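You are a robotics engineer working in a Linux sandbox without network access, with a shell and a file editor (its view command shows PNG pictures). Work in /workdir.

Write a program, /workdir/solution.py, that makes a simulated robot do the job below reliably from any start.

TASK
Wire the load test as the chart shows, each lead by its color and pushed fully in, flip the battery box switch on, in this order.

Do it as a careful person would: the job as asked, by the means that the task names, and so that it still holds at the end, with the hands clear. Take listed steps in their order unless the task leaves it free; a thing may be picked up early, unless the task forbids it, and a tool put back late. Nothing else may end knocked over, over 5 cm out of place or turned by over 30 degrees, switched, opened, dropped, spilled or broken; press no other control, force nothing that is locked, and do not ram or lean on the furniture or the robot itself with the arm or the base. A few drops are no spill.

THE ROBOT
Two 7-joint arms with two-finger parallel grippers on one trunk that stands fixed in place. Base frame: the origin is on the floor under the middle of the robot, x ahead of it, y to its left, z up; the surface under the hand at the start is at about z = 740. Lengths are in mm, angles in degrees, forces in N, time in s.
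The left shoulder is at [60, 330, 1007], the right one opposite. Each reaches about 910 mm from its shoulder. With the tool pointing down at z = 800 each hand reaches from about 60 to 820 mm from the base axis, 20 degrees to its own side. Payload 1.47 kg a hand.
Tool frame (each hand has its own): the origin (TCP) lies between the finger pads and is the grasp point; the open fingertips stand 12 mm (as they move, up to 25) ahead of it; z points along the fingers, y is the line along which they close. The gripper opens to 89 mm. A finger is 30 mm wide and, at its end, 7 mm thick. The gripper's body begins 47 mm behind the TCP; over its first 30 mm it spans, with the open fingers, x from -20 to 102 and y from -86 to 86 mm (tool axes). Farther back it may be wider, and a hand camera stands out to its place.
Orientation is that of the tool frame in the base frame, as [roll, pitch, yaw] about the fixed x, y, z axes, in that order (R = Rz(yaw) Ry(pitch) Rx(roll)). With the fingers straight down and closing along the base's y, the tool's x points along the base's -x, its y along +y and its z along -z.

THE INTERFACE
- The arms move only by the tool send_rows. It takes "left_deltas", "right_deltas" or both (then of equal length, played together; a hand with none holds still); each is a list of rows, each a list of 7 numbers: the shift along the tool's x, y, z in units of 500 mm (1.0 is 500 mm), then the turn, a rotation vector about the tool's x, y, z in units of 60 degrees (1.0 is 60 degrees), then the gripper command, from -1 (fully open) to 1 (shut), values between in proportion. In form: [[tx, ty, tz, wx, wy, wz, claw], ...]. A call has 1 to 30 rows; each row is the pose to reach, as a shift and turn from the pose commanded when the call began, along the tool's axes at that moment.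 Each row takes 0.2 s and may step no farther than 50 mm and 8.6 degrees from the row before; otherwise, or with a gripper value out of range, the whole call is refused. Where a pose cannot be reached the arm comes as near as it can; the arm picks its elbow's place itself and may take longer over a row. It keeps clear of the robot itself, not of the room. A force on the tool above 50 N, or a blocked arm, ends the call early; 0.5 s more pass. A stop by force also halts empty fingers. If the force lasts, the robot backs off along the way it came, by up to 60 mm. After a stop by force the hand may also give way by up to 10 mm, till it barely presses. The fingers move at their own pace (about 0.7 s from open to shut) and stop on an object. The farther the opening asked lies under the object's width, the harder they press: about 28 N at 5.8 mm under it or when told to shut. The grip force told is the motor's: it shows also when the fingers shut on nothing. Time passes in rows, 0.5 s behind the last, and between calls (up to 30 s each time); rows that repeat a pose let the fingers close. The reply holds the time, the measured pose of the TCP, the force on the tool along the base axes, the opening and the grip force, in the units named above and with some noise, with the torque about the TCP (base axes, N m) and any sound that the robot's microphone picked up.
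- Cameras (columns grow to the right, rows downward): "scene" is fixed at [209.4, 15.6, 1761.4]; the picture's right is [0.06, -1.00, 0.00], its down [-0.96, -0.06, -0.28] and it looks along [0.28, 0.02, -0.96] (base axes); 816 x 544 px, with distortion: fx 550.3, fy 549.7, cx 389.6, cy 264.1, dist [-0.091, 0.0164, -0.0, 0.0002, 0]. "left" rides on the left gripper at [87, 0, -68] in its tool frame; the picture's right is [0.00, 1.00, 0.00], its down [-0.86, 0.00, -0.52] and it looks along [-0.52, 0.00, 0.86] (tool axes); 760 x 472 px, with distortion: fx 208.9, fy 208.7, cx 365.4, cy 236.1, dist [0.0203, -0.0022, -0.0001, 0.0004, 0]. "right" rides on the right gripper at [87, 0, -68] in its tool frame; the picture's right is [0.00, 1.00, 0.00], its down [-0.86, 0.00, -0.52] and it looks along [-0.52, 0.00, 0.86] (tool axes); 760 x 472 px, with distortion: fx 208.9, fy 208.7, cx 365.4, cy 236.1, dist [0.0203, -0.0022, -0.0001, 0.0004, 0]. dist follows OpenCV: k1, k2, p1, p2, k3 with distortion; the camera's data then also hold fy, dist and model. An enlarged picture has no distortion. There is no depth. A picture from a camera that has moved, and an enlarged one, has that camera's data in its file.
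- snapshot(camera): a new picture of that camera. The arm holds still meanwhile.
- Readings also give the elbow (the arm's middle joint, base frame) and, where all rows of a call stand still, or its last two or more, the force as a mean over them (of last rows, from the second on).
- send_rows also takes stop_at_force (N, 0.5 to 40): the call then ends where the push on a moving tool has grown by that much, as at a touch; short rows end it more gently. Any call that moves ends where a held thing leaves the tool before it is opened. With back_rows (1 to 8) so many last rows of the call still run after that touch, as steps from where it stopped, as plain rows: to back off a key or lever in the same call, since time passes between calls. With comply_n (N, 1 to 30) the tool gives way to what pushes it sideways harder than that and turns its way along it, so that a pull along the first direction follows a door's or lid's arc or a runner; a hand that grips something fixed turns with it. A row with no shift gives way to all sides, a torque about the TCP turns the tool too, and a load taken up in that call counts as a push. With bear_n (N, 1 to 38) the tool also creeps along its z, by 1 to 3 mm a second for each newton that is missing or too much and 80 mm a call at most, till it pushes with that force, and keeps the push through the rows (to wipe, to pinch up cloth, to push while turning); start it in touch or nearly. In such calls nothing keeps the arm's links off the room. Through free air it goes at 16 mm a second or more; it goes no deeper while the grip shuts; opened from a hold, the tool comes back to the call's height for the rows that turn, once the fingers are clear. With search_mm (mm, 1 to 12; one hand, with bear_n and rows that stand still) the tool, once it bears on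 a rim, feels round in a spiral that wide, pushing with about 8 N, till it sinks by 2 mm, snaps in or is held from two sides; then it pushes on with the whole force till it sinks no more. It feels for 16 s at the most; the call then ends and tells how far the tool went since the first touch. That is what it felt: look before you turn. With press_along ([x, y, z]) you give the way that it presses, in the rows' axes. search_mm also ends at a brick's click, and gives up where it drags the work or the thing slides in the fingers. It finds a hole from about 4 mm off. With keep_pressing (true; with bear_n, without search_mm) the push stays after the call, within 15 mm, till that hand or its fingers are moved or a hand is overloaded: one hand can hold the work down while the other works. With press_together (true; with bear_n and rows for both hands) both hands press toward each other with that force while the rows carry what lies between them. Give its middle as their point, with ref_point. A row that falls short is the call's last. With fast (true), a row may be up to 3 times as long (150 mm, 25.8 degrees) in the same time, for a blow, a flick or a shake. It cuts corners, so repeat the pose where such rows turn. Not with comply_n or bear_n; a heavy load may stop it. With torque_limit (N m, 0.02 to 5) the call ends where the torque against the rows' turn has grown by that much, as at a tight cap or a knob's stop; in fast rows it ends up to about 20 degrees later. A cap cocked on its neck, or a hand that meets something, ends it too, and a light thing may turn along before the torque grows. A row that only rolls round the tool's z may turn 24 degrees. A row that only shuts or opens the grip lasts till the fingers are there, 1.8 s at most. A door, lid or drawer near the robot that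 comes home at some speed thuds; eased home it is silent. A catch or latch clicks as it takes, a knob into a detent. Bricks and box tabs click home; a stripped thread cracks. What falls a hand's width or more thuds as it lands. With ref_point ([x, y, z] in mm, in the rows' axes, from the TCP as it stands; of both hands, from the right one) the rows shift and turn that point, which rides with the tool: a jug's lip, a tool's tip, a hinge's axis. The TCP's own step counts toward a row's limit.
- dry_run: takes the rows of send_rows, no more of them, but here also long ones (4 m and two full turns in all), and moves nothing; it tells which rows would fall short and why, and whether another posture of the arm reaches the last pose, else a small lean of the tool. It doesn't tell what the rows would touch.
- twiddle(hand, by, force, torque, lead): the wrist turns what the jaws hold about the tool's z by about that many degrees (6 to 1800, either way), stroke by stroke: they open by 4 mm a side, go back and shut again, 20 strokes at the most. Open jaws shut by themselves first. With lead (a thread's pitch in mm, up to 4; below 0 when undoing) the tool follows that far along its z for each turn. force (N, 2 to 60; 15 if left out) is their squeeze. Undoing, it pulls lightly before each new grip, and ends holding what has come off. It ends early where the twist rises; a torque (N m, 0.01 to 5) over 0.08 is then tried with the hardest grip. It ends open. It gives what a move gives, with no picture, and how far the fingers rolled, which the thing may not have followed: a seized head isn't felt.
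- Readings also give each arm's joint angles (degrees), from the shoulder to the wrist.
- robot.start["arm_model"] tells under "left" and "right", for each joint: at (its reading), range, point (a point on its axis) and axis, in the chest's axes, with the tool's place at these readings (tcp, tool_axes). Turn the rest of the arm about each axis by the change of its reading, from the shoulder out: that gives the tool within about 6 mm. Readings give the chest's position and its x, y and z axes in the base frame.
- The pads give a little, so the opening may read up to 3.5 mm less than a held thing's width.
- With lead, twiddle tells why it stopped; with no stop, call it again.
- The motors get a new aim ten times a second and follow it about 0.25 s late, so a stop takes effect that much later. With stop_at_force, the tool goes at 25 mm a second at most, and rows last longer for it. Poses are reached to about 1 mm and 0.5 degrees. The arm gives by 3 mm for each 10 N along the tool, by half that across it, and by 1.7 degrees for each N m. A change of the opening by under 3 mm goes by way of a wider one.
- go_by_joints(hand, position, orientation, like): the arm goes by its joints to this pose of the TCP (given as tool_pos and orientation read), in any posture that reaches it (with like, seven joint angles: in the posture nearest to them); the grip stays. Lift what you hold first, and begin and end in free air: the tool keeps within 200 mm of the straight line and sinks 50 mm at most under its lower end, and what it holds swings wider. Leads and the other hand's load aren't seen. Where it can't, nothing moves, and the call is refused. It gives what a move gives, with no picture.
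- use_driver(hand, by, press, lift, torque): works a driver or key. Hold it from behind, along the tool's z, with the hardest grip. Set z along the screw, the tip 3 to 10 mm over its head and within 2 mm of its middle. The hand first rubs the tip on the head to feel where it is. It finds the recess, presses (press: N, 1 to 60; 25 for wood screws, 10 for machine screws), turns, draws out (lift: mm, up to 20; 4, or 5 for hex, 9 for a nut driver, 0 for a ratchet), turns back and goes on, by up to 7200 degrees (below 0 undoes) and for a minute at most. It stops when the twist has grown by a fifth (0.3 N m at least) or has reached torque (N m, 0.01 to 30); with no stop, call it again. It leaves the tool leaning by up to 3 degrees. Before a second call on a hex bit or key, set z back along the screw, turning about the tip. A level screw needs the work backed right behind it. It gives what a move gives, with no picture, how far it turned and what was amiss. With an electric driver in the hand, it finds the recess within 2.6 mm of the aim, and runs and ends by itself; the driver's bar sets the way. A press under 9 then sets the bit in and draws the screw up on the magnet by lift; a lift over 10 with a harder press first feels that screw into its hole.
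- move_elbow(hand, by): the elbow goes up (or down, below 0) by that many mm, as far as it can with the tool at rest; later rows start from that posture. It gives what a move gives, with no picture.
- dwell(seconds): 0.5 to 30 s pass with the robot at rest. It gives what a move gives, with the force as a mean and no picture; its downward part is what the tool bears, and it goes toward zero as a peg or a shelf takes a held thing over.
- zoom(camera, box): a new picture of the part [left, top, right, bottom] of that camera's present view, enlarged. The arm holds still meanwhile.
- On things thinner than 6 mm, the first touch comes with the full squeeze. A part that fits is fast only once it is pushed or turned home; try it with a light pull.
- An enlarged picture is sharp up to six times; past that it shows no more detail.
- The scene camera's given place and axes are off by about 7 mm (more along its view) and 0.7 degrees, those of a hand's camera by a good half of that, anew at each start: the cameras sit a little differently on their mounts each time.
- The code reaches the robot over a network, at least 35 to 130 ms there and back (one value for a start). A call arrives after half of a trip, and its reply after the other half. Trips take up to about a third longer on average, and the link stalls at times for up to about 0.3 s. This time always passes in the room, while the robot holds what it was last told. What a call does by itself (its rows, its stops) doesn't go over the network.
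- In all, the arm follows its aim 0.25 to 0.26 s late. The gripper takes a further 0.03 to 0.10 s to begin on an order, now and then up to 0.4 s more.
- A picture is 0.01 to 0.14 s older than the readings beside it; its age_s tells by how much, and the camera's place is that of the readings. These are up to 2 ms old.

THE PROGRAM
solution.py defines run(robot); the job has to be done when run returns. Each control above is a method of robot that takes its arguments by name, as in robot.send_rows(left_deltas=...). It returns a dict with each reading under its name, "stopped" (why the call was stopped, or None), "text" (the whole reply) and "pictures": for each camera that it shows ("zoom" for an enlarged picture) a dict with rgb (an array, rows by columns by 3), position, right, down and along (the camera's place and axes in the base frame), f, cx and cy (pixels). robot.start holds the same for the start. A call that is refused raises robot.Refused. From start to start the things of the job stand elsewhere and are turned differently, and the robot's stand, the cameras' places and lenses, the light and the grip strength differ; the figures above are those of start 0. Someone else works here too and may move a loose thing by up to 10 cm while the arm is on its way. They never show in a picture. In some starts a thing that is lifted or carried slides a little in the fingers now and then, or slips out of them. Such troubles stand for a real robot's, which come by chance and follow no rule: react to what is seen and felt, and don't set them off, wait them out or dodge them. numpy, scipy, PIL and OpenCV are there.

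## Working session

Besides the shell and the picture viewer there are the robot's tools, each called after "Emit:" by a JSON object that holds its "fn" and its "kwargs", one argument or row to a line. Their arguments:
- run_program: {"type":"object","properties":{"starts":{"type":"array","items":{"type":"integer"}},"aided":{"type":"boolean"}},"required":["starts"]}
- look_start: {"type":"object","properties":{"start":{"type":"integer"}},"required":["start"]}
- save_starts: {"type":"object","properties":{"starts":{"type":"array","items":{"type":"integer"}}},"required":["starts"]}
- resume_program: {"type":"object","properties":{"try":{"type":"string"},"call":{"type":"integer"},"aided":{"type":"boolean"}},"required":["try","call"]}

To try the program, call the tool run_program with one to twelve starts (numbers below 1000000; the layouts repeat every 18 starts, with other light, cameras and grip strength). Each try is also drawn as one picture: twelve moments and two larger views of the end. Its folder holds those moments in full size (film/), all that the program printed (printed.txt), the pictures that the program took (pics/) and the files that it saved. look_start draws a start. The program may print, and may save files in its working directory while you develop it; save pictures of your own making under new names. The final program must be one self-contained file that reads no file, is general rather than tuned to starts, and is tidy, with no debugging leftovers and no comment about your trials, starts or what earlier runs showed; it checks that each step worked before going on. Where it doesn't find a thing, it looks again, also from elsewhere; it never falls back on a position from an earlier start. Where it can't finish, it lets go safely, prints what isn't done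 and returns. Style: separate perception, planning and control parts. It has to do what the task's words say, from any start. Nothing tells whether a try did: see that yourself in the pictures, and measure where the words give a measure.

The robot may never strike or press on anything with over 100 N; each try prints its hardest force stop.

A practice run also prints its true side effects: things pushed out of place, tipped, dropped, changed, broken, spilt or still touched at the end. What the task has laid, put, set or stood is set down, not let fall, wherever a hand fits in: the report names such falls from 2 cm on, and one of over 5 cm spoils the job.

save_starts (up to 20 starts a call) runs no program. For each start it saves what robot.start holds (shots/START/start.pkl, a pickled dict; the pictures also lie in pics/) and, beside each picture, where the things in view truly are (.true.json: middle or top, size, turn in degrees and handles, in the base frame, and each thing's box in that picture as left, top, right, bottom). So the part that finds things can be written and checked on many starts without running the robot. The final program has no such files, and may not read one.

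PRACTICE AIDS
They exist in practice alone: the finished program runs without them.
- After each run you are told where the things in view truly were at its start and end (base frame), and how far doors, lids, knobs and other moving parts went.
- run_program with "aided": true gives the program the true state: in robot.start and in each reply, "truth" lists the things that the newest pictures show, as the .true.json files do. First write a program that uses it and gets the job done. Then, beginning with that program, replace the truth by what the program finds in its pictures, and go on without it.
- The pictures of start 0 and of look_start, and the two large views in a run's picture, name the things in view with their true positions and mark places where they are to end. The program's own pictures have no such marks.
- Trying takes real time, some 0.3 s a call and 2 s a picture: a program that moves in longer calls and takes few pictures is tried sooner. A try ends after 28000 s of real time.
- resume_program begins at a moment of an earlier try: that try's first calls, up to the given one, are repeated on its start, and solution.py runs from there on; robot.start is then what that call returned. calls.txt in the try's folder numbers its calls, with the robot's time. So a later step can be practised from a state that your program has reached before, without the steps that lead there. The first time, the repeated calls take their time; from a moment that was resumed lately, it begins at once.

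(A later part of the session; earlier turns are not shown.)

```bash
cd /workdir; mkdir -p dev; cat > dev/base.py <<'EOF'
import numpy as np, pickle, time
from scipy.spatial.transform import Rotation as Rot
def tool_rot(yaw=0., tilt=0., roll=0.):
    return Rot.from_euler('ZYX',[yaw,-tilt,roll],degrees=True).as_matrix() @ np.diag([-1.,1.,-1.])
class X:
    def __init__(s, robot):
        s.r=robot; s.last=robot.start; s.claw={h:(-1. if robot.start[h+'_finger_gap']>85 else (1. if robot.start[h+'_grasp_force']>5 else 1-2*robot.start[h+'_finger_gap']/89)) for h in ('left','right')}; s.log=[]; s.truth=robot.start.get('truth')
    def pose(s,h):
        return np.array(s.last[h+'_tool_pos']), Rot.from_euler('xyz',s.last[h+'_orientation'],degrees=True).as_matrix()
    def move(s,h,p=None,R=None,gap=None,step=30.,hold=0,quiet=False,**kw):
        p0,R0=s.pose(h)
        p=p0 if p is None else np.array(p,float); R=R0 if R is None else R
        if gap is not None: s.claw[h]=float(np.clip(1-2*gap/89,-1,1))
        d=R0.T@(p-p0); w=Rot.from_matrix(R0.T@R).as_rotvec(degrees=True)
        n=int(max(1,np.ceil(np.linalg.norm(d)/step),np.ceil(np.linalg.norm(w)/7)))
        rows=[[*map(float,d*k/n/500),*map(float,w*k/n/60),s.claw[h]] for k in range(1,n+1)]
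        rows+= [rows[-1]]*hold
        t=time.time()
        s.last=s.r.send_rows(**{h+'_deltas':rows[:30]},**kw)
        if not quiet: print(h,'t',s.last['t'],'real %.1f'%(time.time()-t),'aim',p.round(1),'at',s.last[h+'_tool_pos'],s.last[h+'_orientation'],'F',s.last[h+'_wrist_force'],'T',s.last[h+'_ft_torque'],'gap',s.last[h+'_finger_gap'],s.last[h+'_grasp_force'],'J',s.last[h+'_joint angles'],'stopped',s.last['stopped'],list(s.last['pictures']))
        if n>30 and not s.last['stopped']: return s.move(h,p,R,gap,step,hold,quiet,**kw)
        return s.last
    def pic(s,cam,box=None,tag=''):
        t=time.time()
        r=s.r.snapshot(camera=cam) if box is None else s.r.zoom(camera=cam,box=[int(b) for b in box])
        P=r['pictures']['zoom' if box is not None else cam]
        if 'truth' in r: s.truth=r['truth']
        s.log.append(dict(tag=tag,cam=cam,box=box,pic=P,read={k:v for k,v in r.items() if k!='pictures'},last={k:v for k,v in s.last.items() if k!='pictures'}))
        print('pic',len(s.log)-1,tag,cam,box,P['rgb'].shape,P['f'],'real %.1f'%(time.time()-t))
        return P
    def save(s):
        pickle.dump(s.log,open('log.pkl','wb'))
EOF
cat > dev/e1.py <<'EOF'
def run(robot):
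    x=X(robot)
    sw=[t for t in x.truth if 'switch' in t['name']][0]
    o=np.array([*sw['pivot'][:2],740.]); yaw=np.degrees(np.arctan2(sw['axis'][1],sw['axis'][0]))
    Q=Rot.from_euler('z',yaw,degrees=True).as_matrix()
    W=lambda *a:o+Q@np.array(a,float)
    x.move('right',[330,-400,1050])
    for v in (0,-130,-270,-400):
        x.move('left',W(-110,v,80),tool_rot(yaw,15))
        x.pic('left')
        if v==0: print(x.last['text']); print(x.log[-1]['read']['text'])
        x.pic('left',[265,260,465,400])
        if v==0: print(x.log[-1]['read']['text'], {k:v for k,v in x.log[-1]['pic'].items() if k!='rgb'})
    x.move('left',W(-200,-130,130),tool_rot(yaw,0),gap=11)
    x.pic('left')
    x.pic('left',[300,270,430,360])
    x.move('right',W(-200,-400,160),tool_rot(yaw+90,45))
    x.pic('right')
    x.pic('right',[240,200,490,420])
    x.pic('scene')
    x.save()
EOF
cat dev/base.py dev/e1.py > solution.py
```

```text
(no output)
```

Emit:
{"fn": "run_program", "kwargs": {
  "starts": [0],
  "aided": true
}}

```text
start 0: the program ran to its end; ended at 17 s after 20 calls; force stops 0; side effects: none; picture: runs/002_start0/film.png
truly, at the start (base frame, mm): black banana lead middle [393.0, 176.0, 742.0]; black rig plug middle [507.0, 169.0, 745.0], turned 73.0 degrees; black rig plug middle [492.0, 119.0, 745.0], turned 73.0 degrees; red banana lead middle [407.0, 72.0, 742.0]; red rig plug middle [519.0, 46.0, 745.0], turned 64.0 degrees; red rig plug middle [495.0, 0.0, 745.0], turned 64.0 degrees; yellow banana lead middle [430.0, 274.0, 742.0]; yellow rig plug middle [541.0, 300.0, 745.0], turned 90.0 degrees; yellow rig plug middle [541.0, 248.0, 745.0], turned 90.0 degrees; orange banana lead middle [444.0, -211.0, 742.0]; orange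 rig plug middle [552.0, -174.0, 745.0], turned 96.0 degrees; orange rig plug middle [557.0, -226.0, 745.0], turned 96.0 degrees; blue banana lead middle [378.0, -35.0, 742.0]; blue rig plug middle [490.0, -56.0, 745.0], turned 66.0 degrees; blue rig plug middle [469.0, -104.0, 745.0], turned 66.0 degrees; battery box switch middle [624.0, 231.0, 827.0], turned to -12.0 degrees (shut -12.0, open 12.0)
truly, at the end (base frame, mm): black banana lead middle [393.0, 176.0, 742.0]; black rig plug middle [507.0, 169.0, 745.0], turned 73.0 degrees; black rig plug middle [492.0, 119.0, 745.0], turned 73.0 degrees; red banana lead middle [407.0, 72.0, 742.0]; red rig plug middle [519.0, 46.0, 745.0], turned 64.0 degrees; red rig plug middle [495.0, 0.0, 745.0], turned 64.0 degrees; yellow banana lead middle [430.0, 274.0, 742.0]; yellow rig plug middle [541.0, 300.0, 745.0], turned 90.0 degrees; yellow rig plug middle [541.0, 248.0, 745.0], turned 90.0 degrees; orange banana lead middle [444.0, -211.0, 742.0]; orange rig plug middle [552.0, -174.0, 745.0], turned 96.0 degrees; orange rig plug middle [557.0, -226.0, 745.0], turned 96.0 degrees; blue banana lead middle [378.0, -35.0, 742.0]; blue rig plug middle [490.0, -56.0, 745.0], turned 66.0 degrees; blue rig plug middle [469.0, -104.0, 745.0], turned 66.0 degrees; battery box switch middle [624.0, 231.0, 827.0], turned to -12.0 degrees (shut -12.0, open 12.0)
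truly, parts that move: battery box switch turns from -12 (shut) to 12 (open) degrees: -12 at the start, -12 to -12 on the way, -12 at the end
6, 450.5, 1257.2]
right_tool_pos: [329.8, -397.8, 1049.5]
right_orientation: [180.0, 0.0, -179.9]
right_wrist_force: [0.8, 0.4, -0.7]
right_ft_torque: [0.02, 0.01, 0.01]
right_finger_gap: 89.0
right_grasp_force: 0.0
right_joint angles: [42.0, -53.7, -35.2, 135.7, -27.7, 92.1, -161.8]
right_elbow: [-76.1, -494.0, 1213.9]
left joints allow a turn about the tool's z of: [50.0, -330.0]
chest position: [-0.0, -0.0, 1007.0]
chest axes: [[1.0, 0.0, 0.0], [0.0, 1.0, 0.0001], [0.0, -0.0001, 1.0]]
taken
pic 1  left [265, 260, 465, 400] (473, 760, 3) 713.5 real 1.2
3.42 times; it has an f, cx and cy of its own {'position': array([412.8, 240.6, 863.7]), 'right': array([0.0612, 0.9981, 0.0044]), 'down': array([ 0.6927, -0.0456,  0.7198]), 'along': array([ 0.7187, -0.041 , -0.6941]), 'f': 713.5, 'cx': 381.6, 'cy': -81.4, 'age_s': 0.088}
left t 7.0 real 1.6 aim [506.4 106.8 820. ] at [508.3, 109.5, 817.8] [-179.9, 15.3, 176.7] F [0.6, -0.4, 0.3] T [-0.03, 0.02, 0.02] gap 88.7 0.0 J [140.6, -32.7, -111.8, 129.1, -63.3, 39.3, -110.5] stopped None []
pic 2  left None (472, 760, 3) 208.9 real 1.4
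pic 3  left [265, 260, 465, 400] (473, 760, 3) 713.5 real 1.1
left t 8.9 real 1.8 aim [498.  -32.9 820. ] at [494.9, -36.1, 823.8] [-179.9, 14.9, 176.7] F [-0.1, -0.6, 0.5] T [-0.02, -0.05, -0.01] gap 88.7 0.2 J [168.5, -42.2, -117.9, 111.5, -63.9, 51.8, -99.4] stopped None []
pic 4  left None (472, 760, 3) 208.9 real 1.3
pic 5  left [265, 260, 465, 400] (473, 760, 3) 713.5 real 1.0
left t 10.5 real 1.3 aim [ 490.2 -162.7  820. ] at [493.0, -121.3, 818.1] [180.0, 14.8, 176.4] F [0.2, -0.4, -0.7] T [0.04, 0.03, 0.0] gap 88.7 0.0 J [175.4, -82.7, -89.3, 94.5, -97.4, 89.2, -93.5] stopped None []
pic 6  left None (472, 760, 3) 208.9 real 1.9
pic 7  left [265, 260, 465, 400] (473, 760, 3) 713.5 real 1.1
left t 13.1 real 2.9 aim [416.6 112.2 870. ] at [417.5, 113.6, 871.5] [-179.7, 0.4, 176.4] F [0.6, 0.3, 0.1] T [-0.03, 0.06, 0.02] gap 10.9 0.0 J [131.8, -85.9, -73.9, 129.6, -76.8, 99.3, -100.5] stopped None []
pic 8  left None (472, 760, 3) 208.9 real 1.3
pic 9  left [300, 270, 430, 360] (473, 760, 3) 1104.8 real 1.1
right t 16.6 real 3.8 aim [ 400.4 -157.3  900. ] at [377.9, -236.0, 950.7] [170.7, 30.9, -125.8] F [0.7, 0.0, -0.4] T [0.0, 0.01, 0.0] gap 89.0 0.1 J [89.5, -115.8, -60.5, 152.0, -69.7, 94.8, -175.2] stopped None []
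pic 10  right None (472, 760, 3) 208.9 real 1.8
pic 11  right [240, 200, 490, 420] (473, 760, 3) 453.6 real 1.0
pic 12  scene None (544, 816, 3) 550.3 real 1.4
```

```bash
cd /workdir; ls runs runs/002_start0 runs/002_start0/pics; head -40 runs/002_start0/printed.txt; cat runs/002_start0/calls.txt | cut -c1-200; cat > dev/mont.py <<'EOF'
import sys,glob
from PIL import Image, ImageDraw
def mont(files,out,cols=2,w=760,h=473):
    rows=(len(files)+cols-1)//cols
    M=Image.new('RGB',(w*cols,h*rows))
    for i,f in enumerate(files):
        im=Image.open(f).convert('RGB') if isinstance(f,str) else Image.fromarray(f)
        s=min(w/im.width,h/im.height)
        if abs(s-1)>.01: im=im.resize((int(im.width*s),int(im.height*s)),Image.LANCZOS)
        if isinstance(f,str): ImageDraw.Draw(im).text((3,3),f.split('/')[-1],fill=(255,0,255))
        M.paste(im,((i%cols)*w,(i//cols)*h))
    M.save(out)
if __name__=='__main__':
    cols=int(sys.argv[1]); w=int(sys.argv[2])
    mont(sys.argv[3:],'/workdir/tmp/m.png',cols,w,int(w*473/760))
EOF
python3 dev/mont.py 2 760 $(ls runs/002_start0/pics/*.png | grep -v 000_ | head -6)
```

```text
runs:
002_start0

runs/002_start0:
calls.txt
film
film.png
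log.pkl
pics
printed.txt
solution.py

runs/002_start0/pics:
000_left.json
000_left.png
000_right.json
000_right.png
000_scene.json
000_scene.png
004_left.json
004_left.png
005_zoom.json
005_zoom.png
007_left.json
007_left.png
008_zoom.json
008_zoom.png
010_left.json
010_left.png
011_zoom.json
011_zoom.png
014_left.json
014_left.png
015_zoom.json
015_zoom.png
017_left.json
017_left.png
018_zoom.json
018_zoom.png
021_right.json
021_right.png
022_zoom.json
022_zoom.png
023_scene.json
023_scene.png
right t 2.5 real 2.9 aim [ 330. -400. 1050.] at [329.7, -398.2, 1049.4] [179.9, 0.0, 180.0] F [0.4, 0.3, 0.1] T [-0.01, -0.01, 0.02] gap 89.0 0.1 J [42.0, -53.8, -35.3, 135.6, -27.7, 92.1, -161.9] stopped None []
left t 5.2 real 3.2 aim [514.2 236.6 820. ] at [513.4, 235.0, 821.6] [179.8, 14.8, 176.4] F [-0.7, -0.1, 0.1] T [0.03, 0.0, 0.01] gap 88.7 0.0 J [113.7, -29.7, -103.4, 137.5, -60.9, 33.9, -127.2] stopped None []
pic 0  left None (472, 760, 3) 208.9 real 2.9
t: 5.2
left_tool_pos: [513.4, 235.0, 821.6]
left_orientation: [179.8, 14.8, 176.4]
left_wrist_force: [-0.7, -0.1, 0.1]
left_ft_torque: [0.03, 0.0, 0.01]
left_finger_gap: 88.7
left_grasp_force: 0.0
left_joint angles: [113.7, -29.7, -103.4, 137.5, -60.9, 33.9, -127.2]
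left_elbow: [169.6, 450.5, 1257.2]
right_tool_pos: [329.8, -397.8, 1049.5]
right_orientation: [180.0, 0.0, -179.9]
right_wrist_force: [0.8, 0.4, -0.7]
right_ft_torque: [0.02, 0.01, 0.01]
right_finger_gap: 89.0
right_grasp_force: 0.0
right_joint angles: [42.0, -53.7, -35.2, 135.7, -27.7, 92.1, -161.8]
right_elbow: [-76.1, -494.0, 1213.9]
left joints allow a turn about the tool's z of: [50.0, -330.0]
chest position: [-0.0, -0.0, 1007.0]
chest axes: [[1.0, 0.0, 0.0], [0.0, 1.0, 0.0001], [0.0, -0.0001, 1.0]]
taken
pic 1  left [265, 260, 465, 400] (473, 760, 3) 713.5 real 1.2
3.42 times; it has an f, cx and cy of its own {'position': array([412.8, 240.6, 863.7]), 'right': array([0.0612, 0.9981, 0.0044]), 'down': array([ 0.6927, -0.0456,  0.7198]), 'along': array([ 0.7187, -0.041 , -0.6941]), 'f': 713.5, 'cx': 381.6, 'cy': -81.4, 'age_s': 0.088}
left t 7.0 real 1.6 aim [506.4 106.8 820. ] at [508.3, 109.5, 817.8] [-179.9, 15.3, 176.7] F [0.6, -0.4, 0.3] T [-0.03, 0.02, 0.02] gap 88.7 0.0 J [140.6, -32.7, -111.8, 129.1, -63.3, 39.3, -110.5] stopped None []
pic 2  left None (472, 760, 3) 208.9 real 1.4
pic 3  left [265, 260, 465, 400] (473, 760, 3) 713.5 real 1.1
left t 8.9 real 1.8 aim [498.  -32.9 820. ] at [494.9, -36.1, 823.8] [-179.9, 14.9, 176.7] F [-0.1, -0.6, 0.5] T [-0.02, -0.05, -0.01] gap 88.7 0.2 J [168.5, -42.2, -117.9, 111.5, -63.9, 51.8, -99.4] stopped None []
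pic 4  left None (472, 760, 3) 208.9 real 1.3
pic 5  left [265, 260, 465, 400] (473, 760, 3) 713.5 real 1.0
left t 10.5 real 1.3 aim [ 490.2 -162.7  820. ] at [493.0, -121.3, 818.1] [180.0, 14.8, 176.4] F [0.2, -0.4, -0.7] T [0.04, 0.03, 0.0] gap 88.7 0.0 J [175.4, -82.7, -89.3, 94.5, -97.4, 89.2, -93.5] stopped None []
pic 6  left None (472, 760, 3) 208.9 real 1.9
pic 7  left [265, 260, 465, 400] (473, 760, 3) 713.5 real 1.1
left t 13.1 real 2.9 aim [416.6 112.2 870. ] at [417.5, 113.6, 871.5] [-179.7, 0.4, 176.4] F [0.6, 0.3, 0.1] T [-0.03, 0.06, 0.02] gap 10.9 0.0 J [131.8, -85.9, -73.9, 129.6, -76.8, 99.3, -100.5] stopped None []
pic 8  left None (472, 760, 3) 208.9 real 1.3
pic 9  left [300, 270, 430, 360] (473, 760, 3) 1104.8 real 1.1
right t 16.6 real 3.8 aim [ 400.4 -157.3  900. ] at [377.9, -236.0, 950.7] [170.7, 30.9, -125.8] F [0.7, 0.0, -0.4] T [0.0, 0.01, 0.0] gap 89.0 0.1 J [89.5, -115.8, -60.5, 152.0, -69.7, 94.8, -175.2] stopped None []
pic 10  right None (472, 760, 3) 208.9 real 1.8
1 2.5 s send_rows
2 5.2 s send_rows
3 5.2 s snapshot
4 5.3 s zoom
5 7.0 s send_rows
6 7.0 s snapshot
7 7.1 s zoom
8 8.9 s send_rows
9 9.0 s snapshot
10 9.1 s zoom
11 10.5 s send_rows
12 10.6 s snapshot
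13 10.7 s zoom
14 13.1 s send_rows
15 13.2 s snapshot
16 13.3 s zoom
17 16.6 s send_rows
18 16.7 s snapshot
19 16.8 s zoom
20 16.9 s snapshot
```

View /workdir/tmp/m.png

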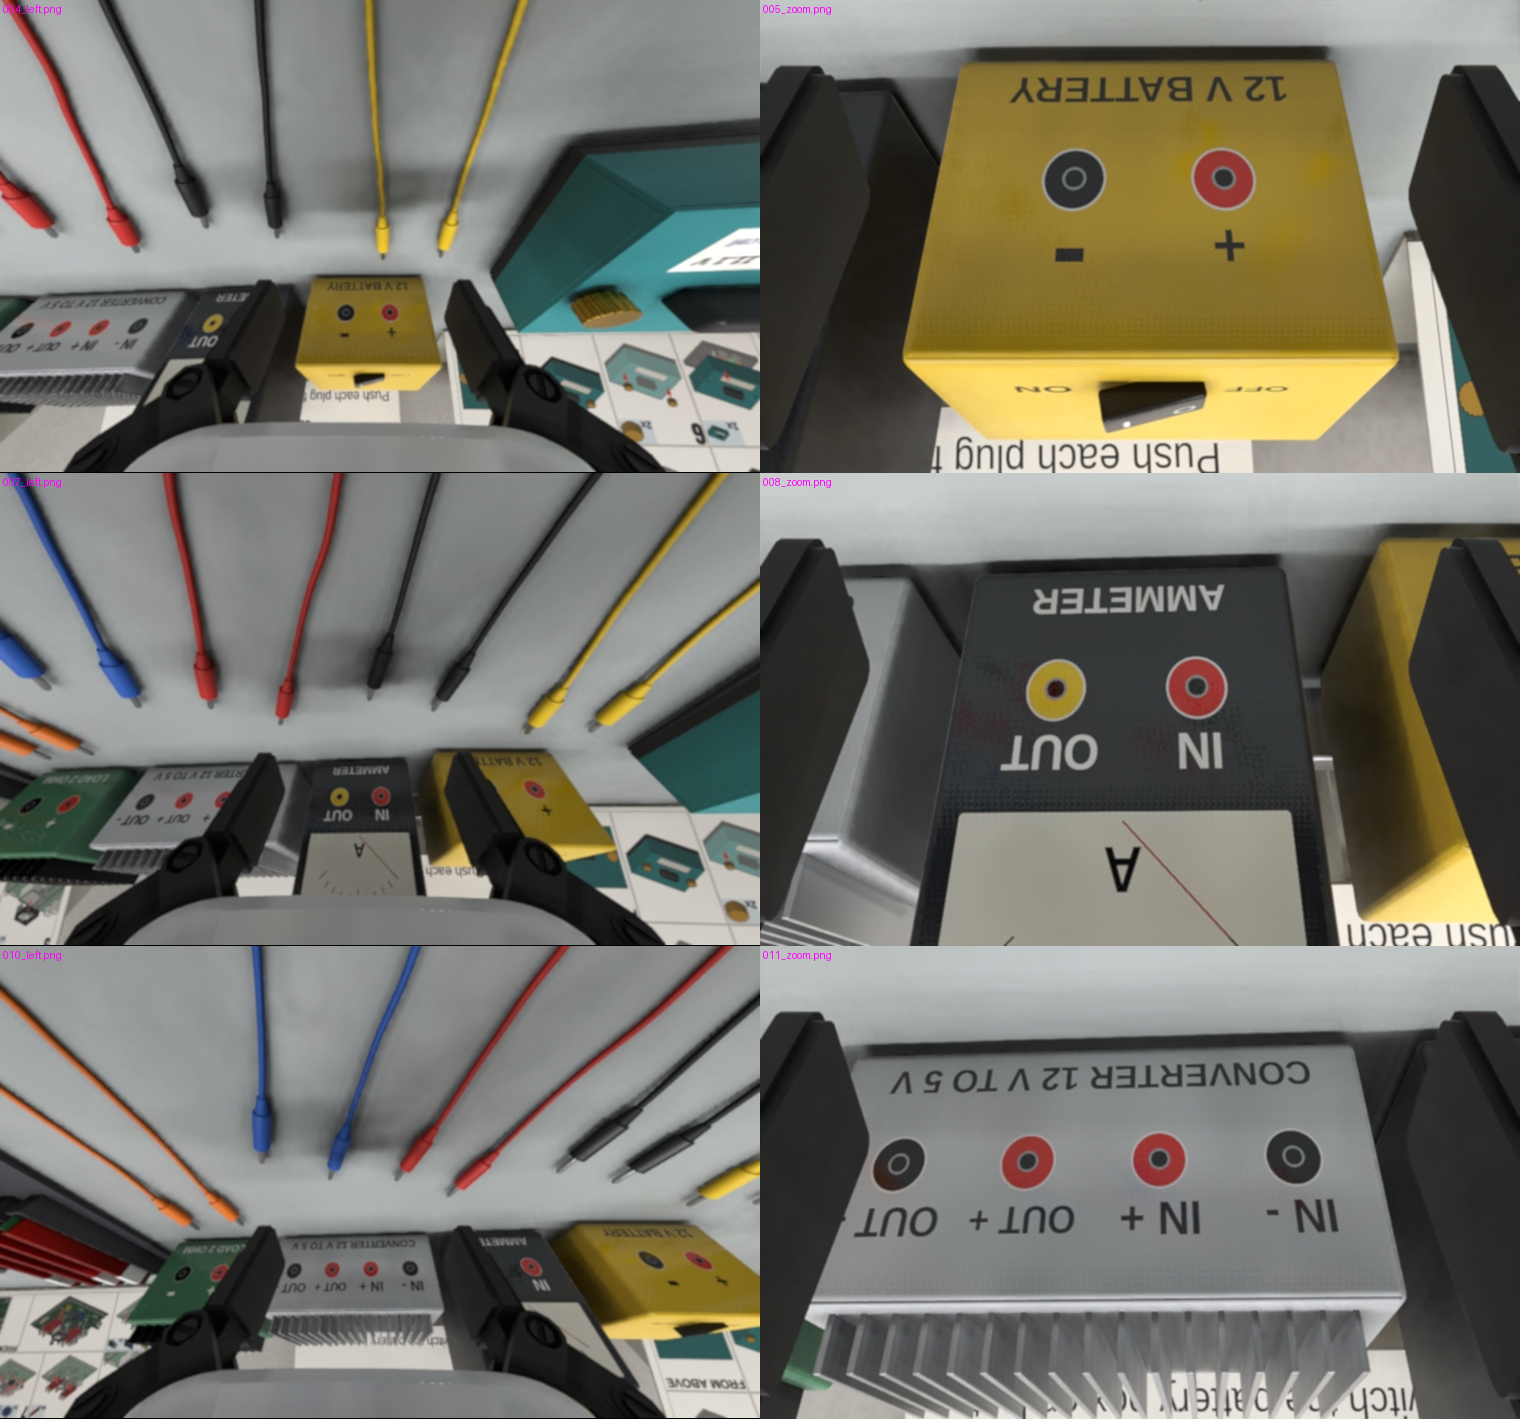

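```bash
cd /workdir; python3 dev/mont.py 2 760 $(ls runs/002_start0/pics/*.png | grep -v 000_ | tail -6)
```

```text
(no output)
```

View /workdir/tmp/m.png

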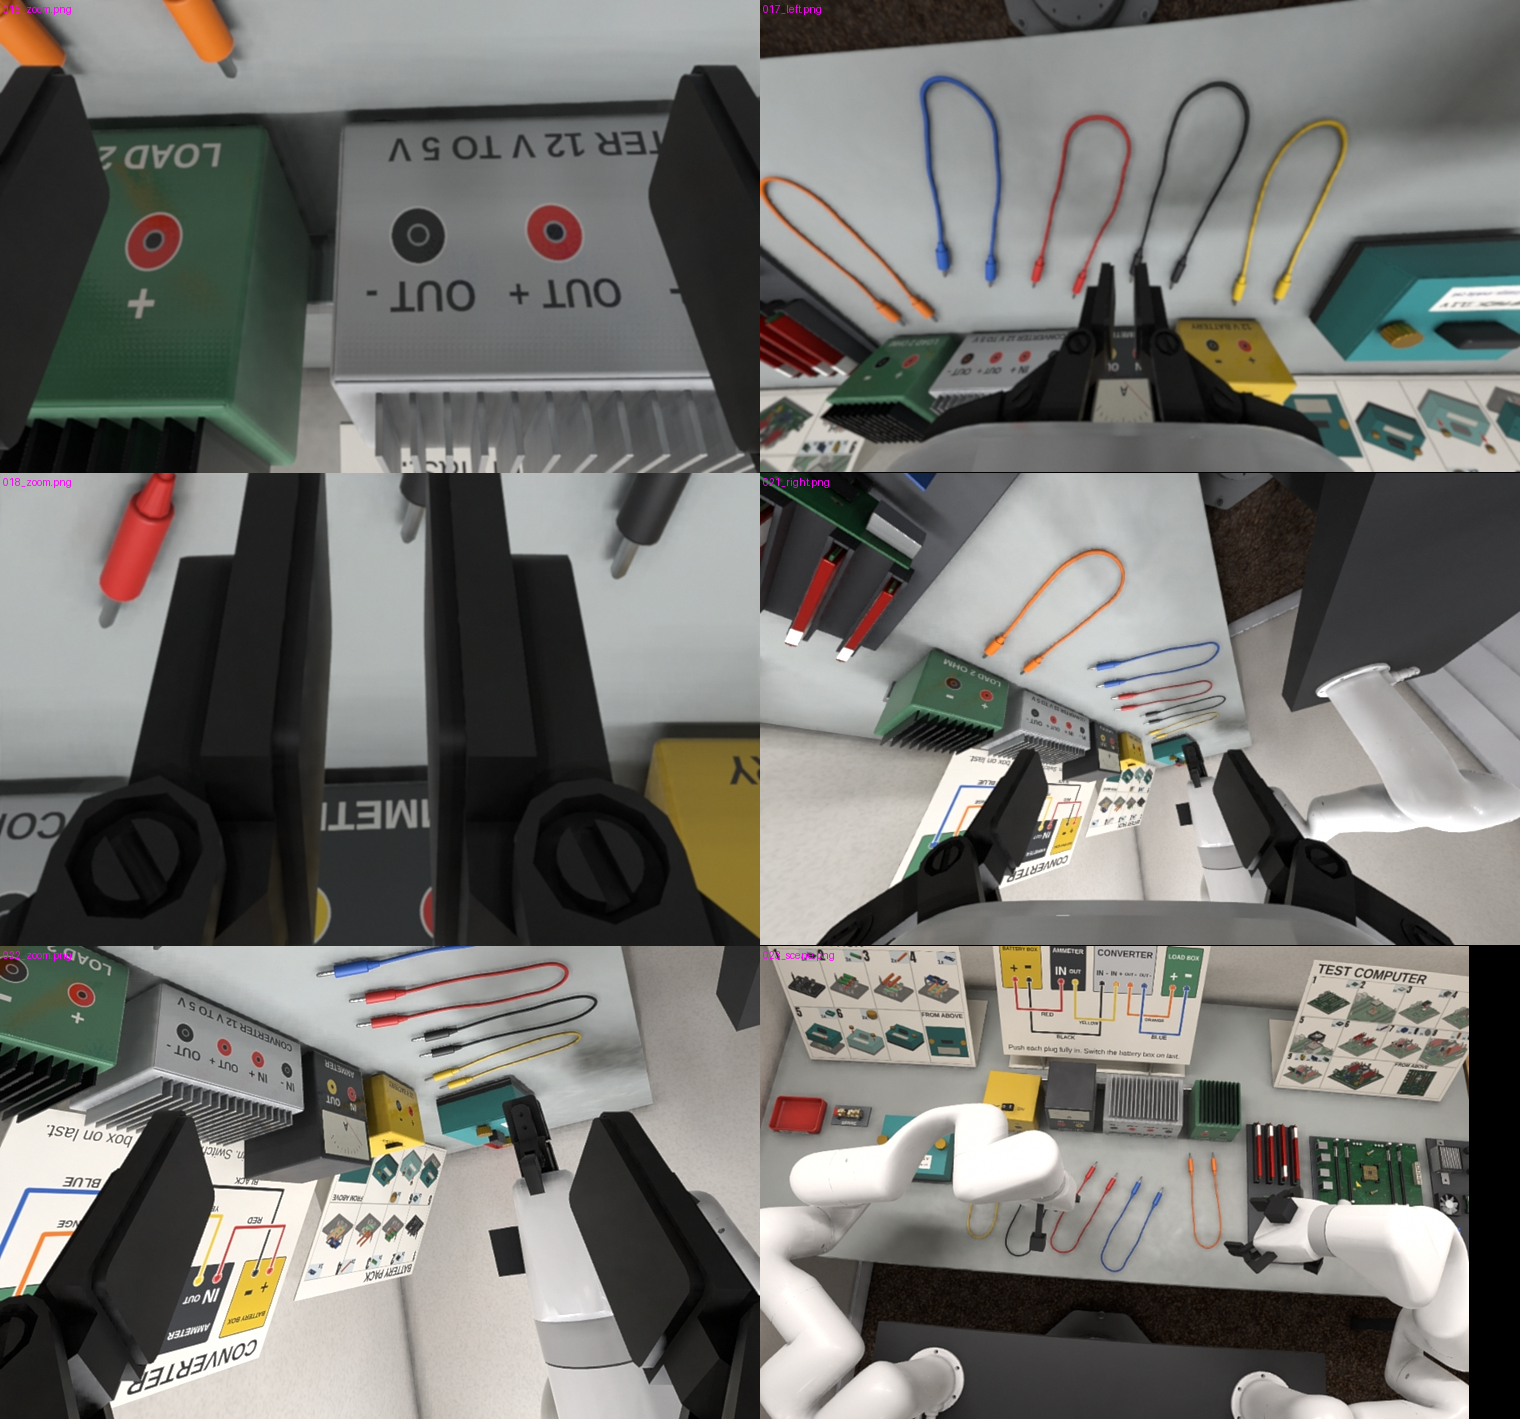

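```bash
cd /workdir; cat > dev/geo.py <<'EOF'
import numpy as np, pickle, cv2
from scipy.spatial.transform import Rotation as Rot
def cam(P):
    R=np.stack([P['right'],P['down'],P['along']],1); U,_,V=np.linalg.svd(R); R=U@V
    K=np.array([[P['f'],0,P['cx']],[0,P.get('fy',P['f']),P['cy']],[0,0,1]])
    return np.array(P['position']),R,K,np.array(P.get('dist',np.zeros(5)),float)
def ray(P,uv):
    p,R,K,D=cam(P)
    x=cv2.undistortPoints(np.array(uv,float).reshape(-1,1,2),K,D)[0,0]
    d=R@np.array([*x,1]); return p,d/np.linalg.norm(d)
def tri(rs):
    A=sum(np.eye(3)-np.outer(d,d) for p,d in rs); b=sum((np.eye(3)-np.outer(d,d))@p for p,d in rs)
    X=np.linalg.solve(A,b); return X,[round(float(np.linalg.norm(np.cross(X-p,d))),2) for p,d in rs]
def hit(P,uv,o,n):
    p,d=ray(P,uv); n=np.array(n,float); return p+d*((np.array(o)-p)@n)/(d@n)
def proj(P,X):
    p,R,K,D=cam(P); X=np.array(X,float)
    c=(X.reshape(-1,3)-p)@R
    return cv2.projectPoints(c,np.zeros(3),np.zeros(3),K,D)[0].reshape(X.shape[:-1]+(2,))
EOF
cat > tmp/a.py <<'EOF'
import sys; sys.path.insert(0,'dev')
from geo import *
np.set_printoptions(precision=1,suppress=True)
L=pickle.load(open('runs/002_start0/log.pkl','rb')); P=[l['pic'] for l in L]
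o=np.array([624,230,740.]); Q=Rot.from_euler('z',-0.06).as_matrix()
f=lambda r:print((r[0]-o)@Q,r[1])
f(tri([ray(P[1],(463,178)),ray(P[2],(535,316)),ray(P[4],(698,314))]))
f(tri([ray(P[1],(314,179)),ray(P[4],(650,314))]))
f(tri([ray(P[3],(436,214)),ray(P[4],(531,320))]))
f(tri([ray(P[3],(296,216)),ray(P[0],(212,323))]))
f(tri([ray(P[5],(533,210)),ray(P[0],(138,326))]))
f(tri([ray(P[5],(399,212)),ray(P[0],(98,327))]))
f(tri([ray(P[5],(267,215)),ray(P[2],(184,327)),ray(P[7],(554,231))]))
f(tri([ray(P[5],(139,217)),ray(P[2],(145,328)),ray(P[7],(418,235))]))
f(tri([ray(P[7],(153,240)),ray(P[2],(68,330))]))
f(tri([ray(P[4],(182,327)),ray(P[2],(30,331))]))
for l in L: print(l['last']['left_elbow'],l['last']['left_tool_pos'],l['read']['left_tool_pos'])
# plug
for uv in [(168,0),(166,3),(153,32),(122,118),(106,152)]:
    print(hit(P[9],uv,[0,0,745.5],[0,0,1]))
EOF
python3 tmp/a.py
```

```text
[-28.4  19.4  42.6] [0.25, 0.38, 0.26]
[-27.3 -19.9  42.4] [0.36, 0.36]
[  -8.9 -112.9   42.1] [0.05, 0.05]
[  -3.3 -152.5   40.6] [0.06, 0.06]
[   2.6 -227.7   40.1] [0.08, 0.08]
[   4.7 -268.1   39.7] [0.26, 0.26]
[   5.9 -308.    40.5] [0.21, 0.39, 0.38]
[   8.7 -347.9   40.3] [0.11, 0.53, 0.64]
[  14.3 -428.4   39.6] [0.62, 0.62]
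[  17.  -468.6   39.1] [0.49, 0.49]Traceback (most recent call last):
  File "/workdir/tmp/a.py", line 17, in <module>
    for l in L: print(l['last']['left_elbow'],l['last']['left_tool_pos'],l['read']['left_tool_pos'])
                                                                         ~~~~~~~~~^^^^^^^^^^^^^^^^^
KeyError: 'left_tool_pos'
```

```bash
cd /workdir; sed -i "s/,l\['read'\]\['left_tool_pos'\])/,l['last']['left_joint angles'],list(l['read']))/" tmp/a.py; python3 tmp/a.py | tail -18
cat > dev/e2.py <<'EOF'
import cv2
def pix(P,X):
    R=np.stack([P['right'],P['down'],P['along']],1); K=np.array([[P['f'],0,P['cx']],[0,P.get('fy',P['f']),P['cy']],[0,0,1]])
    return cv2.projectPoints(((np.array(X,float)-P['position'])@R)[None],np.zeros(3),np.zeros(3),K,np.array(P['dist'],float))[0].ravel()
def run(robot):
    x=X(robot)
    S=robot.start['pictures']['scene']
    def side(p,w=68,tag=''):
        u,v=pix(S,p); return x.pic('scene',[u-w,v-w*2/3,u+w,v+w*2/3],tag)
    def plugs(c): return [(t['centre'],t['yaw'],t['tilt']) for t in x.truth if t['name']==c+' rig plug']
    c,yaw,_=max(plugs('black'),key=lambda t:t[0][1]); yaw-=90
    R=tool_rot(yaw,8)
    x.move('left',np.array(c)-R[:,2]*20+[0,0,60],R,gap=30,hold=2)
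    x.pic('left'); x.pic('left',[300,200,430,290]); print(plugs('black'))
    side(np.array(c)+[0,0,170],200)
    c,yaw,_=max(plugs('black'),key=lambda t:t[0][1]); yaw-=90
    R=tool_rot(yaw,8); g=np.array(c)-R[:,2]*20
    x.move('left',g+[0,0,15],R,gap=22,hold=2)
    x.pic('left',[300,240,430,330])
    x.move('left',g+[0,0,-5],R,step=2,stop_at_force=3)
    print(x.last['text'])
    side(c); x.pic('left',[300,240,430,330])
    p,_=x.pose('left')
    x.move('left',p+[0,0,1.5],R,hold=1)
    x.move('left',gap=0)
    side(c); x.pic('left',[300,240,430,330]);print(plugs('black'))
    x.move('left',p+[0,0,37],R,step=10,hold=2)
    side(np.array(c)+[0,0,35]); x.pic('left',[300,240,430,330]);print(plugs('black')); x.pic('left')
    x.pic('scene')
    x.save()
EOF
cat dev/base.py dev/e2.py > solution.py
```

```text
[169.6, 450.5, 1257.2] [513.4, 235.0, 821.6] [113.7, -29.7, -103.4, 137.5, -60.9, 33.9, -127.2] ['stopped', 'text', 'taken', 'truth']
[169.6, 450.5, 1257.2] [513.4, 235.0, 821.6] [113.7, -29.7, -103.4, 137.5, -60.9, 33.9, -127.2] ['stopped', 'text', '3.42 times; it has an f, cx and cy of its own', 'truth']
[228.6, 404.9, 1243.2] [508.3, 109.5, 817.8] [140.6, -32.7, -111.8, 129.1, -63.3, 39.3, -110.5] ['stopped', 'text', 'taken', 'truth']
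[228.6, 404.9, 1243.2] [508.3, 109.5, 817.8] [140.6, -32.7, -111.8, 129.1, -63.3, 39.3, -110.5] ['stopped', 'text', '3.42 times; it has an f, cx and cy of its own', 'truth']
[280.7, 328.8, 1209.5] [494.9, -36.1, 823.8] [168.5, -42.2, -117.9, 111.5, -63.9, 51.8, -99.4] ['stopped', 'text', 'taken', 'truth']
[280.7, 328.8, 1209.5] [494.9, -36.1, 823.8] [168.5, -42.2, -117.9, 111.5, -63.9, 51.8, -99.4] ['stopped', 'text', '3.42 times; it has an f, cx and cy of its own', 'truth']
[355.9, 302.1, 1042.8] [493.0, -121.3, 818.1] [175.4, -82.7, -89.3, 94.5, -97.4, 89.2, -93.5] ['stopped', 'text', 'taken', 'truth']
[355.9, 302.1, 1042.8] [493.0, -121.3, 818.1] [175.4, -82.7, -89.3, 94.5, -97.4, 89.2, -93.5] ['stopped', 'text', '3.42 times; it has an f, cx and cy of its own', 'truth']
[294.5, 512.8, 1041.6] [417.5, 113.6, 871.5] [131.8, -85.9, -73.9, 129.6, -76.8, 99.3, -100.5] ['stopped', 'text', 'taken', 'truth']
[294.5, 512.8, 1041.6] [417.5, 113.6, 871.5] [131.8, -85.9, -73.9, 129.6, -76.8, 99.3, -100.5] ['stopped', 'text', '5.29 times; it has an f, cx and cy of its own', 'truth']
[294.5, 512.8, 1041.6] [417.5, 113.5, 871.3] [131.9, -85.8, -74.0, 129.4, -76.6, 99.4, -100.5] ['stopped', 'text', 'taken', 'truth']
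[294.5, 512.8, 1041.6] [417.5, 113.5, 871.3] [131.9, -85.8, -74.0, 129.4, -76.6, 99.4, -100.5] ['stopped', 'text', '2.17 times; it has an f, cx and cy of its own', 'truth']
[294.5, 512.8, 1041.6] [417.5, 113.5, 871.3] [131.9, -85.8, -74.0, 129.4, -76.6, 99.4, -100.5] ['stopped', 'text', 'taken', 'truth']
[492.6  59.2 745.5]
[493.4  58.6 745.5]
[501.9  54.1 745.5]
[529.   41.8 745.5]
[540.6  35.6 745.5]
```

Emit:
{"fn": "run_program", "kwargs": {
  "starts": [9],
  "aided": true
}}

```text
start 9: the program ran to its end; ended at 12 s after 18 calls; force stops 0; side effects: rig black lead a is still touched; picture: runs/003_start9/film.png
truly, at the start (base frame, mm): black banana lead middle [498.0, 122.0, 742.0]; black rig plug middle [601.0, 171.0, 745.0], turned 102.0 degrees; black rig plug middle [612.0, 120.0, 745.0], turned 102.0 degrees; red banana lead middle [525.0, 5.0, 742.0]; red rig plug middle [629.0, 53.0, 745.0], turned 102.0 degrees; red rig plug middle [639.0, 2.0, 745.0], turned 102.0 degrees; yellow banana lead middle [456.0, 242.0, 742.0]; yellow rig plug middle [569.0, 257.0, 745.0], turned 85.0 degrees; yellow rig plug middle [564.0, 206.0, 745.0], turned 85.0 degrees; orange banana lead middle [418.0, -121.0, 743.0]; orange rig plug middle [529.0, -160.0, 746.0], turned 59.0 degrees; orange rig plug middle [491.0, -205.0, 746.0], turned 57.0 degrees; blue banana lead middle [516.0, -156.0, 742.0]; blue rig plug middle [620.0, -109.0, 745.0], turned 101.0 degrees; blue rig plug middle [630.0, -160.0, 745.0], turned 101.0 degrees; battery box switch middle [715.0, 231.0, 827.0], turned to -12.0 degrees (shut -12.0, open 12.0)
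truly, at the end (base frame, mm): black banana lead middle [499.0, 122.0, 752.0]; black rig plug middle [600.0, 172.0, 782.0], turned 102.0 degrees; black rig plug middle [612.0, 120.0, 746.0], turned 103.0 degrees; red banana lead middle [525.0, 5.0, 742.0]; red rig plug middle [629.0, 53.0, 745.0], turned 102.0 degrees; red rig plug middle [639.0, 2.0, 745.0], turned 102.0 degrees; yellow banana lead middle [456.0, 242.0, 742.0]; yellow rig plug middle [569.0, 257.0, 745.0], turned 85.0 degrees; yellow rig plug middle [564.0, 206.0, 745.0], turned 85.0 degrees; orange banana lead middle [418.0, -121.0, 743.0]; orange rig plug middle [529.0, -160.0, 746.0], turned 59.0 degrees; orange rig plug middle [491.0, -205.0, 746.0], turned 57.0 degrees; blue banana lead middle [516.0, -156.0, 742.0]; blue rig plug middle [620.0, -109.0, 745.0], turned 101.0 degrees; blue rig plug middle [630.0, -160.0, 745.0], turned 101.0 degrees; battery box switch middle [715.0, 231.0, 827.0], turned to -12.0 degrees (shut -12.0, open 12.0)
truly, parts that move: battery box switch turns from -12 (shut) to 12 (open) degrees: -12 at the start, -12 to -12 on the way, -12 at the end
 7.9
left_tool_pos: [599.6, 172.1, 767.3]
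left_orientation: [-179.9, 8.1, -168.0]
left_wrist_force: [0.2, 0.6, 0.1]
left_ft_torque: [0.02, 0.03, 0.0]
left_finger_gap: 21.6
left_grasp_force: 0.1
left_joint angles: [44.5, 34.0, -28.2, 113.2, 21.6, 30.9, -164.6]
left_elbow: [220.8, 206.7, 1223.7]
right_tool_pos: [363.1, -146.5, 1089.5]
right_orientation: [-180.0, 0.0, -180.0]
right_wrist_force: [0.7, -0.7, -0.1]
right_ft_torque: [0.01, -0.01, 0.0]
right_finger_gap: 88.7
right_grasp_force: 0.1
right_joint angles: [58.6, -26.0, -21.0, 119.8, -9.1, 84.7, -139.7]
right_elbow: [32.5, -411.1, 1289.1]
left joints allow a turn about the tool's z of: [60.0, -360.0]
chest position: [-0.1, -0.0, 1007.0]
chest axes: [[1.0, 0.0, 0.0], [0.0, 1.0, 0.0], [0.0, 0.0, 1.0]]
stopped in row 9 (left hand): the force on the tool changed by as much as was asked; the commanded pose now lies on the row's line, as far along as the tool got
pic 4  scene [np.float64(315.76196131934046), np.float64(276.47082300240584), np.float64(451.76196131934046), np.float64(367.13748966907247)] (542, 816, 3) 3465.4 real 1.7
pic 5  left [300, 240, 430, 330] (473, 760, 3) 1100.8 real 1.0
left t 9.0 real 1.0 aim [599.6 172.1 768.8] at [599.5, 172.2, 768.2] [-179.9, 8.1, -168.0] F [-0.8, 0.5, 0.7] T [0.02, 0.0, 0.01] gap 21.6 0.0 J [44.6, 33.8, -28.2, 113.2, 21.5, 31.0, -164.5] stopped None []
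left t 10.0 real 1.3 aim [599.5 172.2 768.2] at [599.6, 172.3, 768.2] [179.9, 7.7, -168.1] F [0.0, -0.5, -0.3] T [-0.01, -0.02, 0.0] gap 10.7 28.0 J [44.5, 34.0, -28.3, 112.7, 21.3, 31.8, -164.4] stopped None []
pic 6  scene [np.float64(315.76196131934046), np.float64(276.47082300240584), np.float64(451.76196131934046), np.float64(367.13748966907247)] (542, 816, 3) 3465.4 real 1.4
pic 7  left [300, 240, 430, 330] (473, 760, 3) 1100.8 real 1.0
[([600.0, 172.0, 746.0], 102.0, 90), ([612.0, 120.0, 745.0], 102.0, 90)]
left t 11.9 real 3.6 aim [599.6 172.1 804.3] at [598.8, 172.1, 804.1] [-179.9, 8.1, -168.1] F [-0.2, 0.2, -0.1] T [-0.01, -0.01, 0.0] gap 10.7 28.2 J [46.1, 29.3, -30.4, 113.3, 17.8, 35.1, -162.3] stopped None []
pic 8  scene [np.float64(315.6887981736144), np.float64(259.21818960499695), np.float64(451.6887981736144), np.float64(349.8848562716636)] (542, 816, 3) 3505.4 real 1.8
pic 9  left [300, 240, 430, 330] (473, 760, 3) 1100.8 real 0.9
[([600.0, 172.0, 782.0], 102.0, 91), ([612.0, 120.0, 746.0], 103.0, 90)]
pic 10  left None (472, 760, 3) 208.9 real 1.1
pic 11  scene None (544, 816, 3) 586.1 real 1.2
```

```bash
cd /workdir; grep -E "^left t|^\[" runs/003_start9/printed.txt | head -6; python3 dev/mont.py 3 660 $(ls runs/003_start9/pics/*.png | grep -v 000_ )
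```

```text
left t 3.8 real 4.1 aim [598.3 170.4 824.8] at [597.3, 168.2, 824.1] [-180.0, 7.9, -168.0] F [-0.5, -0.3, -0.5] T [0.0, 0.0, -0.01] gap 29.5 0.1 J [52.5, 28.8, -37.2, 112.5, 20.8, 38.7, -163.9] stopped None []
[([601.0, 171.0, 745.0], 102.0, 90), ([612.0, 120.0, 745.0], 102.0, 90)]
left t 5.4 real 1.0 aim [598.3 170.4 779.8] at [598.0, 171.2, 780.2] [-179.9, 8.1, -168.0] F [0.6, 0.1, -0.2] T [0.03, -0.01, 0.0] gap 21.6 0.0 J [48.8, 33.3, -32.7, 113.3, 24.1, 33.0, -166.2] stopped None []
left t 7.9 real 2.3 aim [598.3 170.4 759.8] at [599.6, 172.1, 767.3] [-179.9, 8.1, -168.0] F [0.2, 0.6, 0.1] T [0.02, 0.03, 0.0] gap 21.6 0.1 J [44.5, 34.0, -28.2, 113.2, 21.6, 30.9, -164.6] stopped stopped in row 9 (left hand): the force on the tool changed by as much as was asked; the commanded pose now lies on the row's line, as far along as the tool got []
left t 9.0 real 1.0 aim [599.6 172.1 768.8] at [599.5, 172.2, 768.2] [-179.9, 8.1, -168.0] F [-0.8, 0.5, 0.7] T [0.02, 0.0, 0.01] gap 21.6 0.0 J [44.6, 33.8, -28.2, 113.2, 21.5, 31.0, -164.5] stopped None []
left t 10.0 real 1.3 aim [599.5 172.2 768.2] at [599.6, 172.3, 768.2] [179.9, 7.7, -168.1] F [0.0, -0.5, -0.3] T [-0.01, -0.02, 0.0] gap 10.7 28.0 J [44.5, 34.0, -28.3, 112.7, 21.3, 31.8, -164.4] stopped None []
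```

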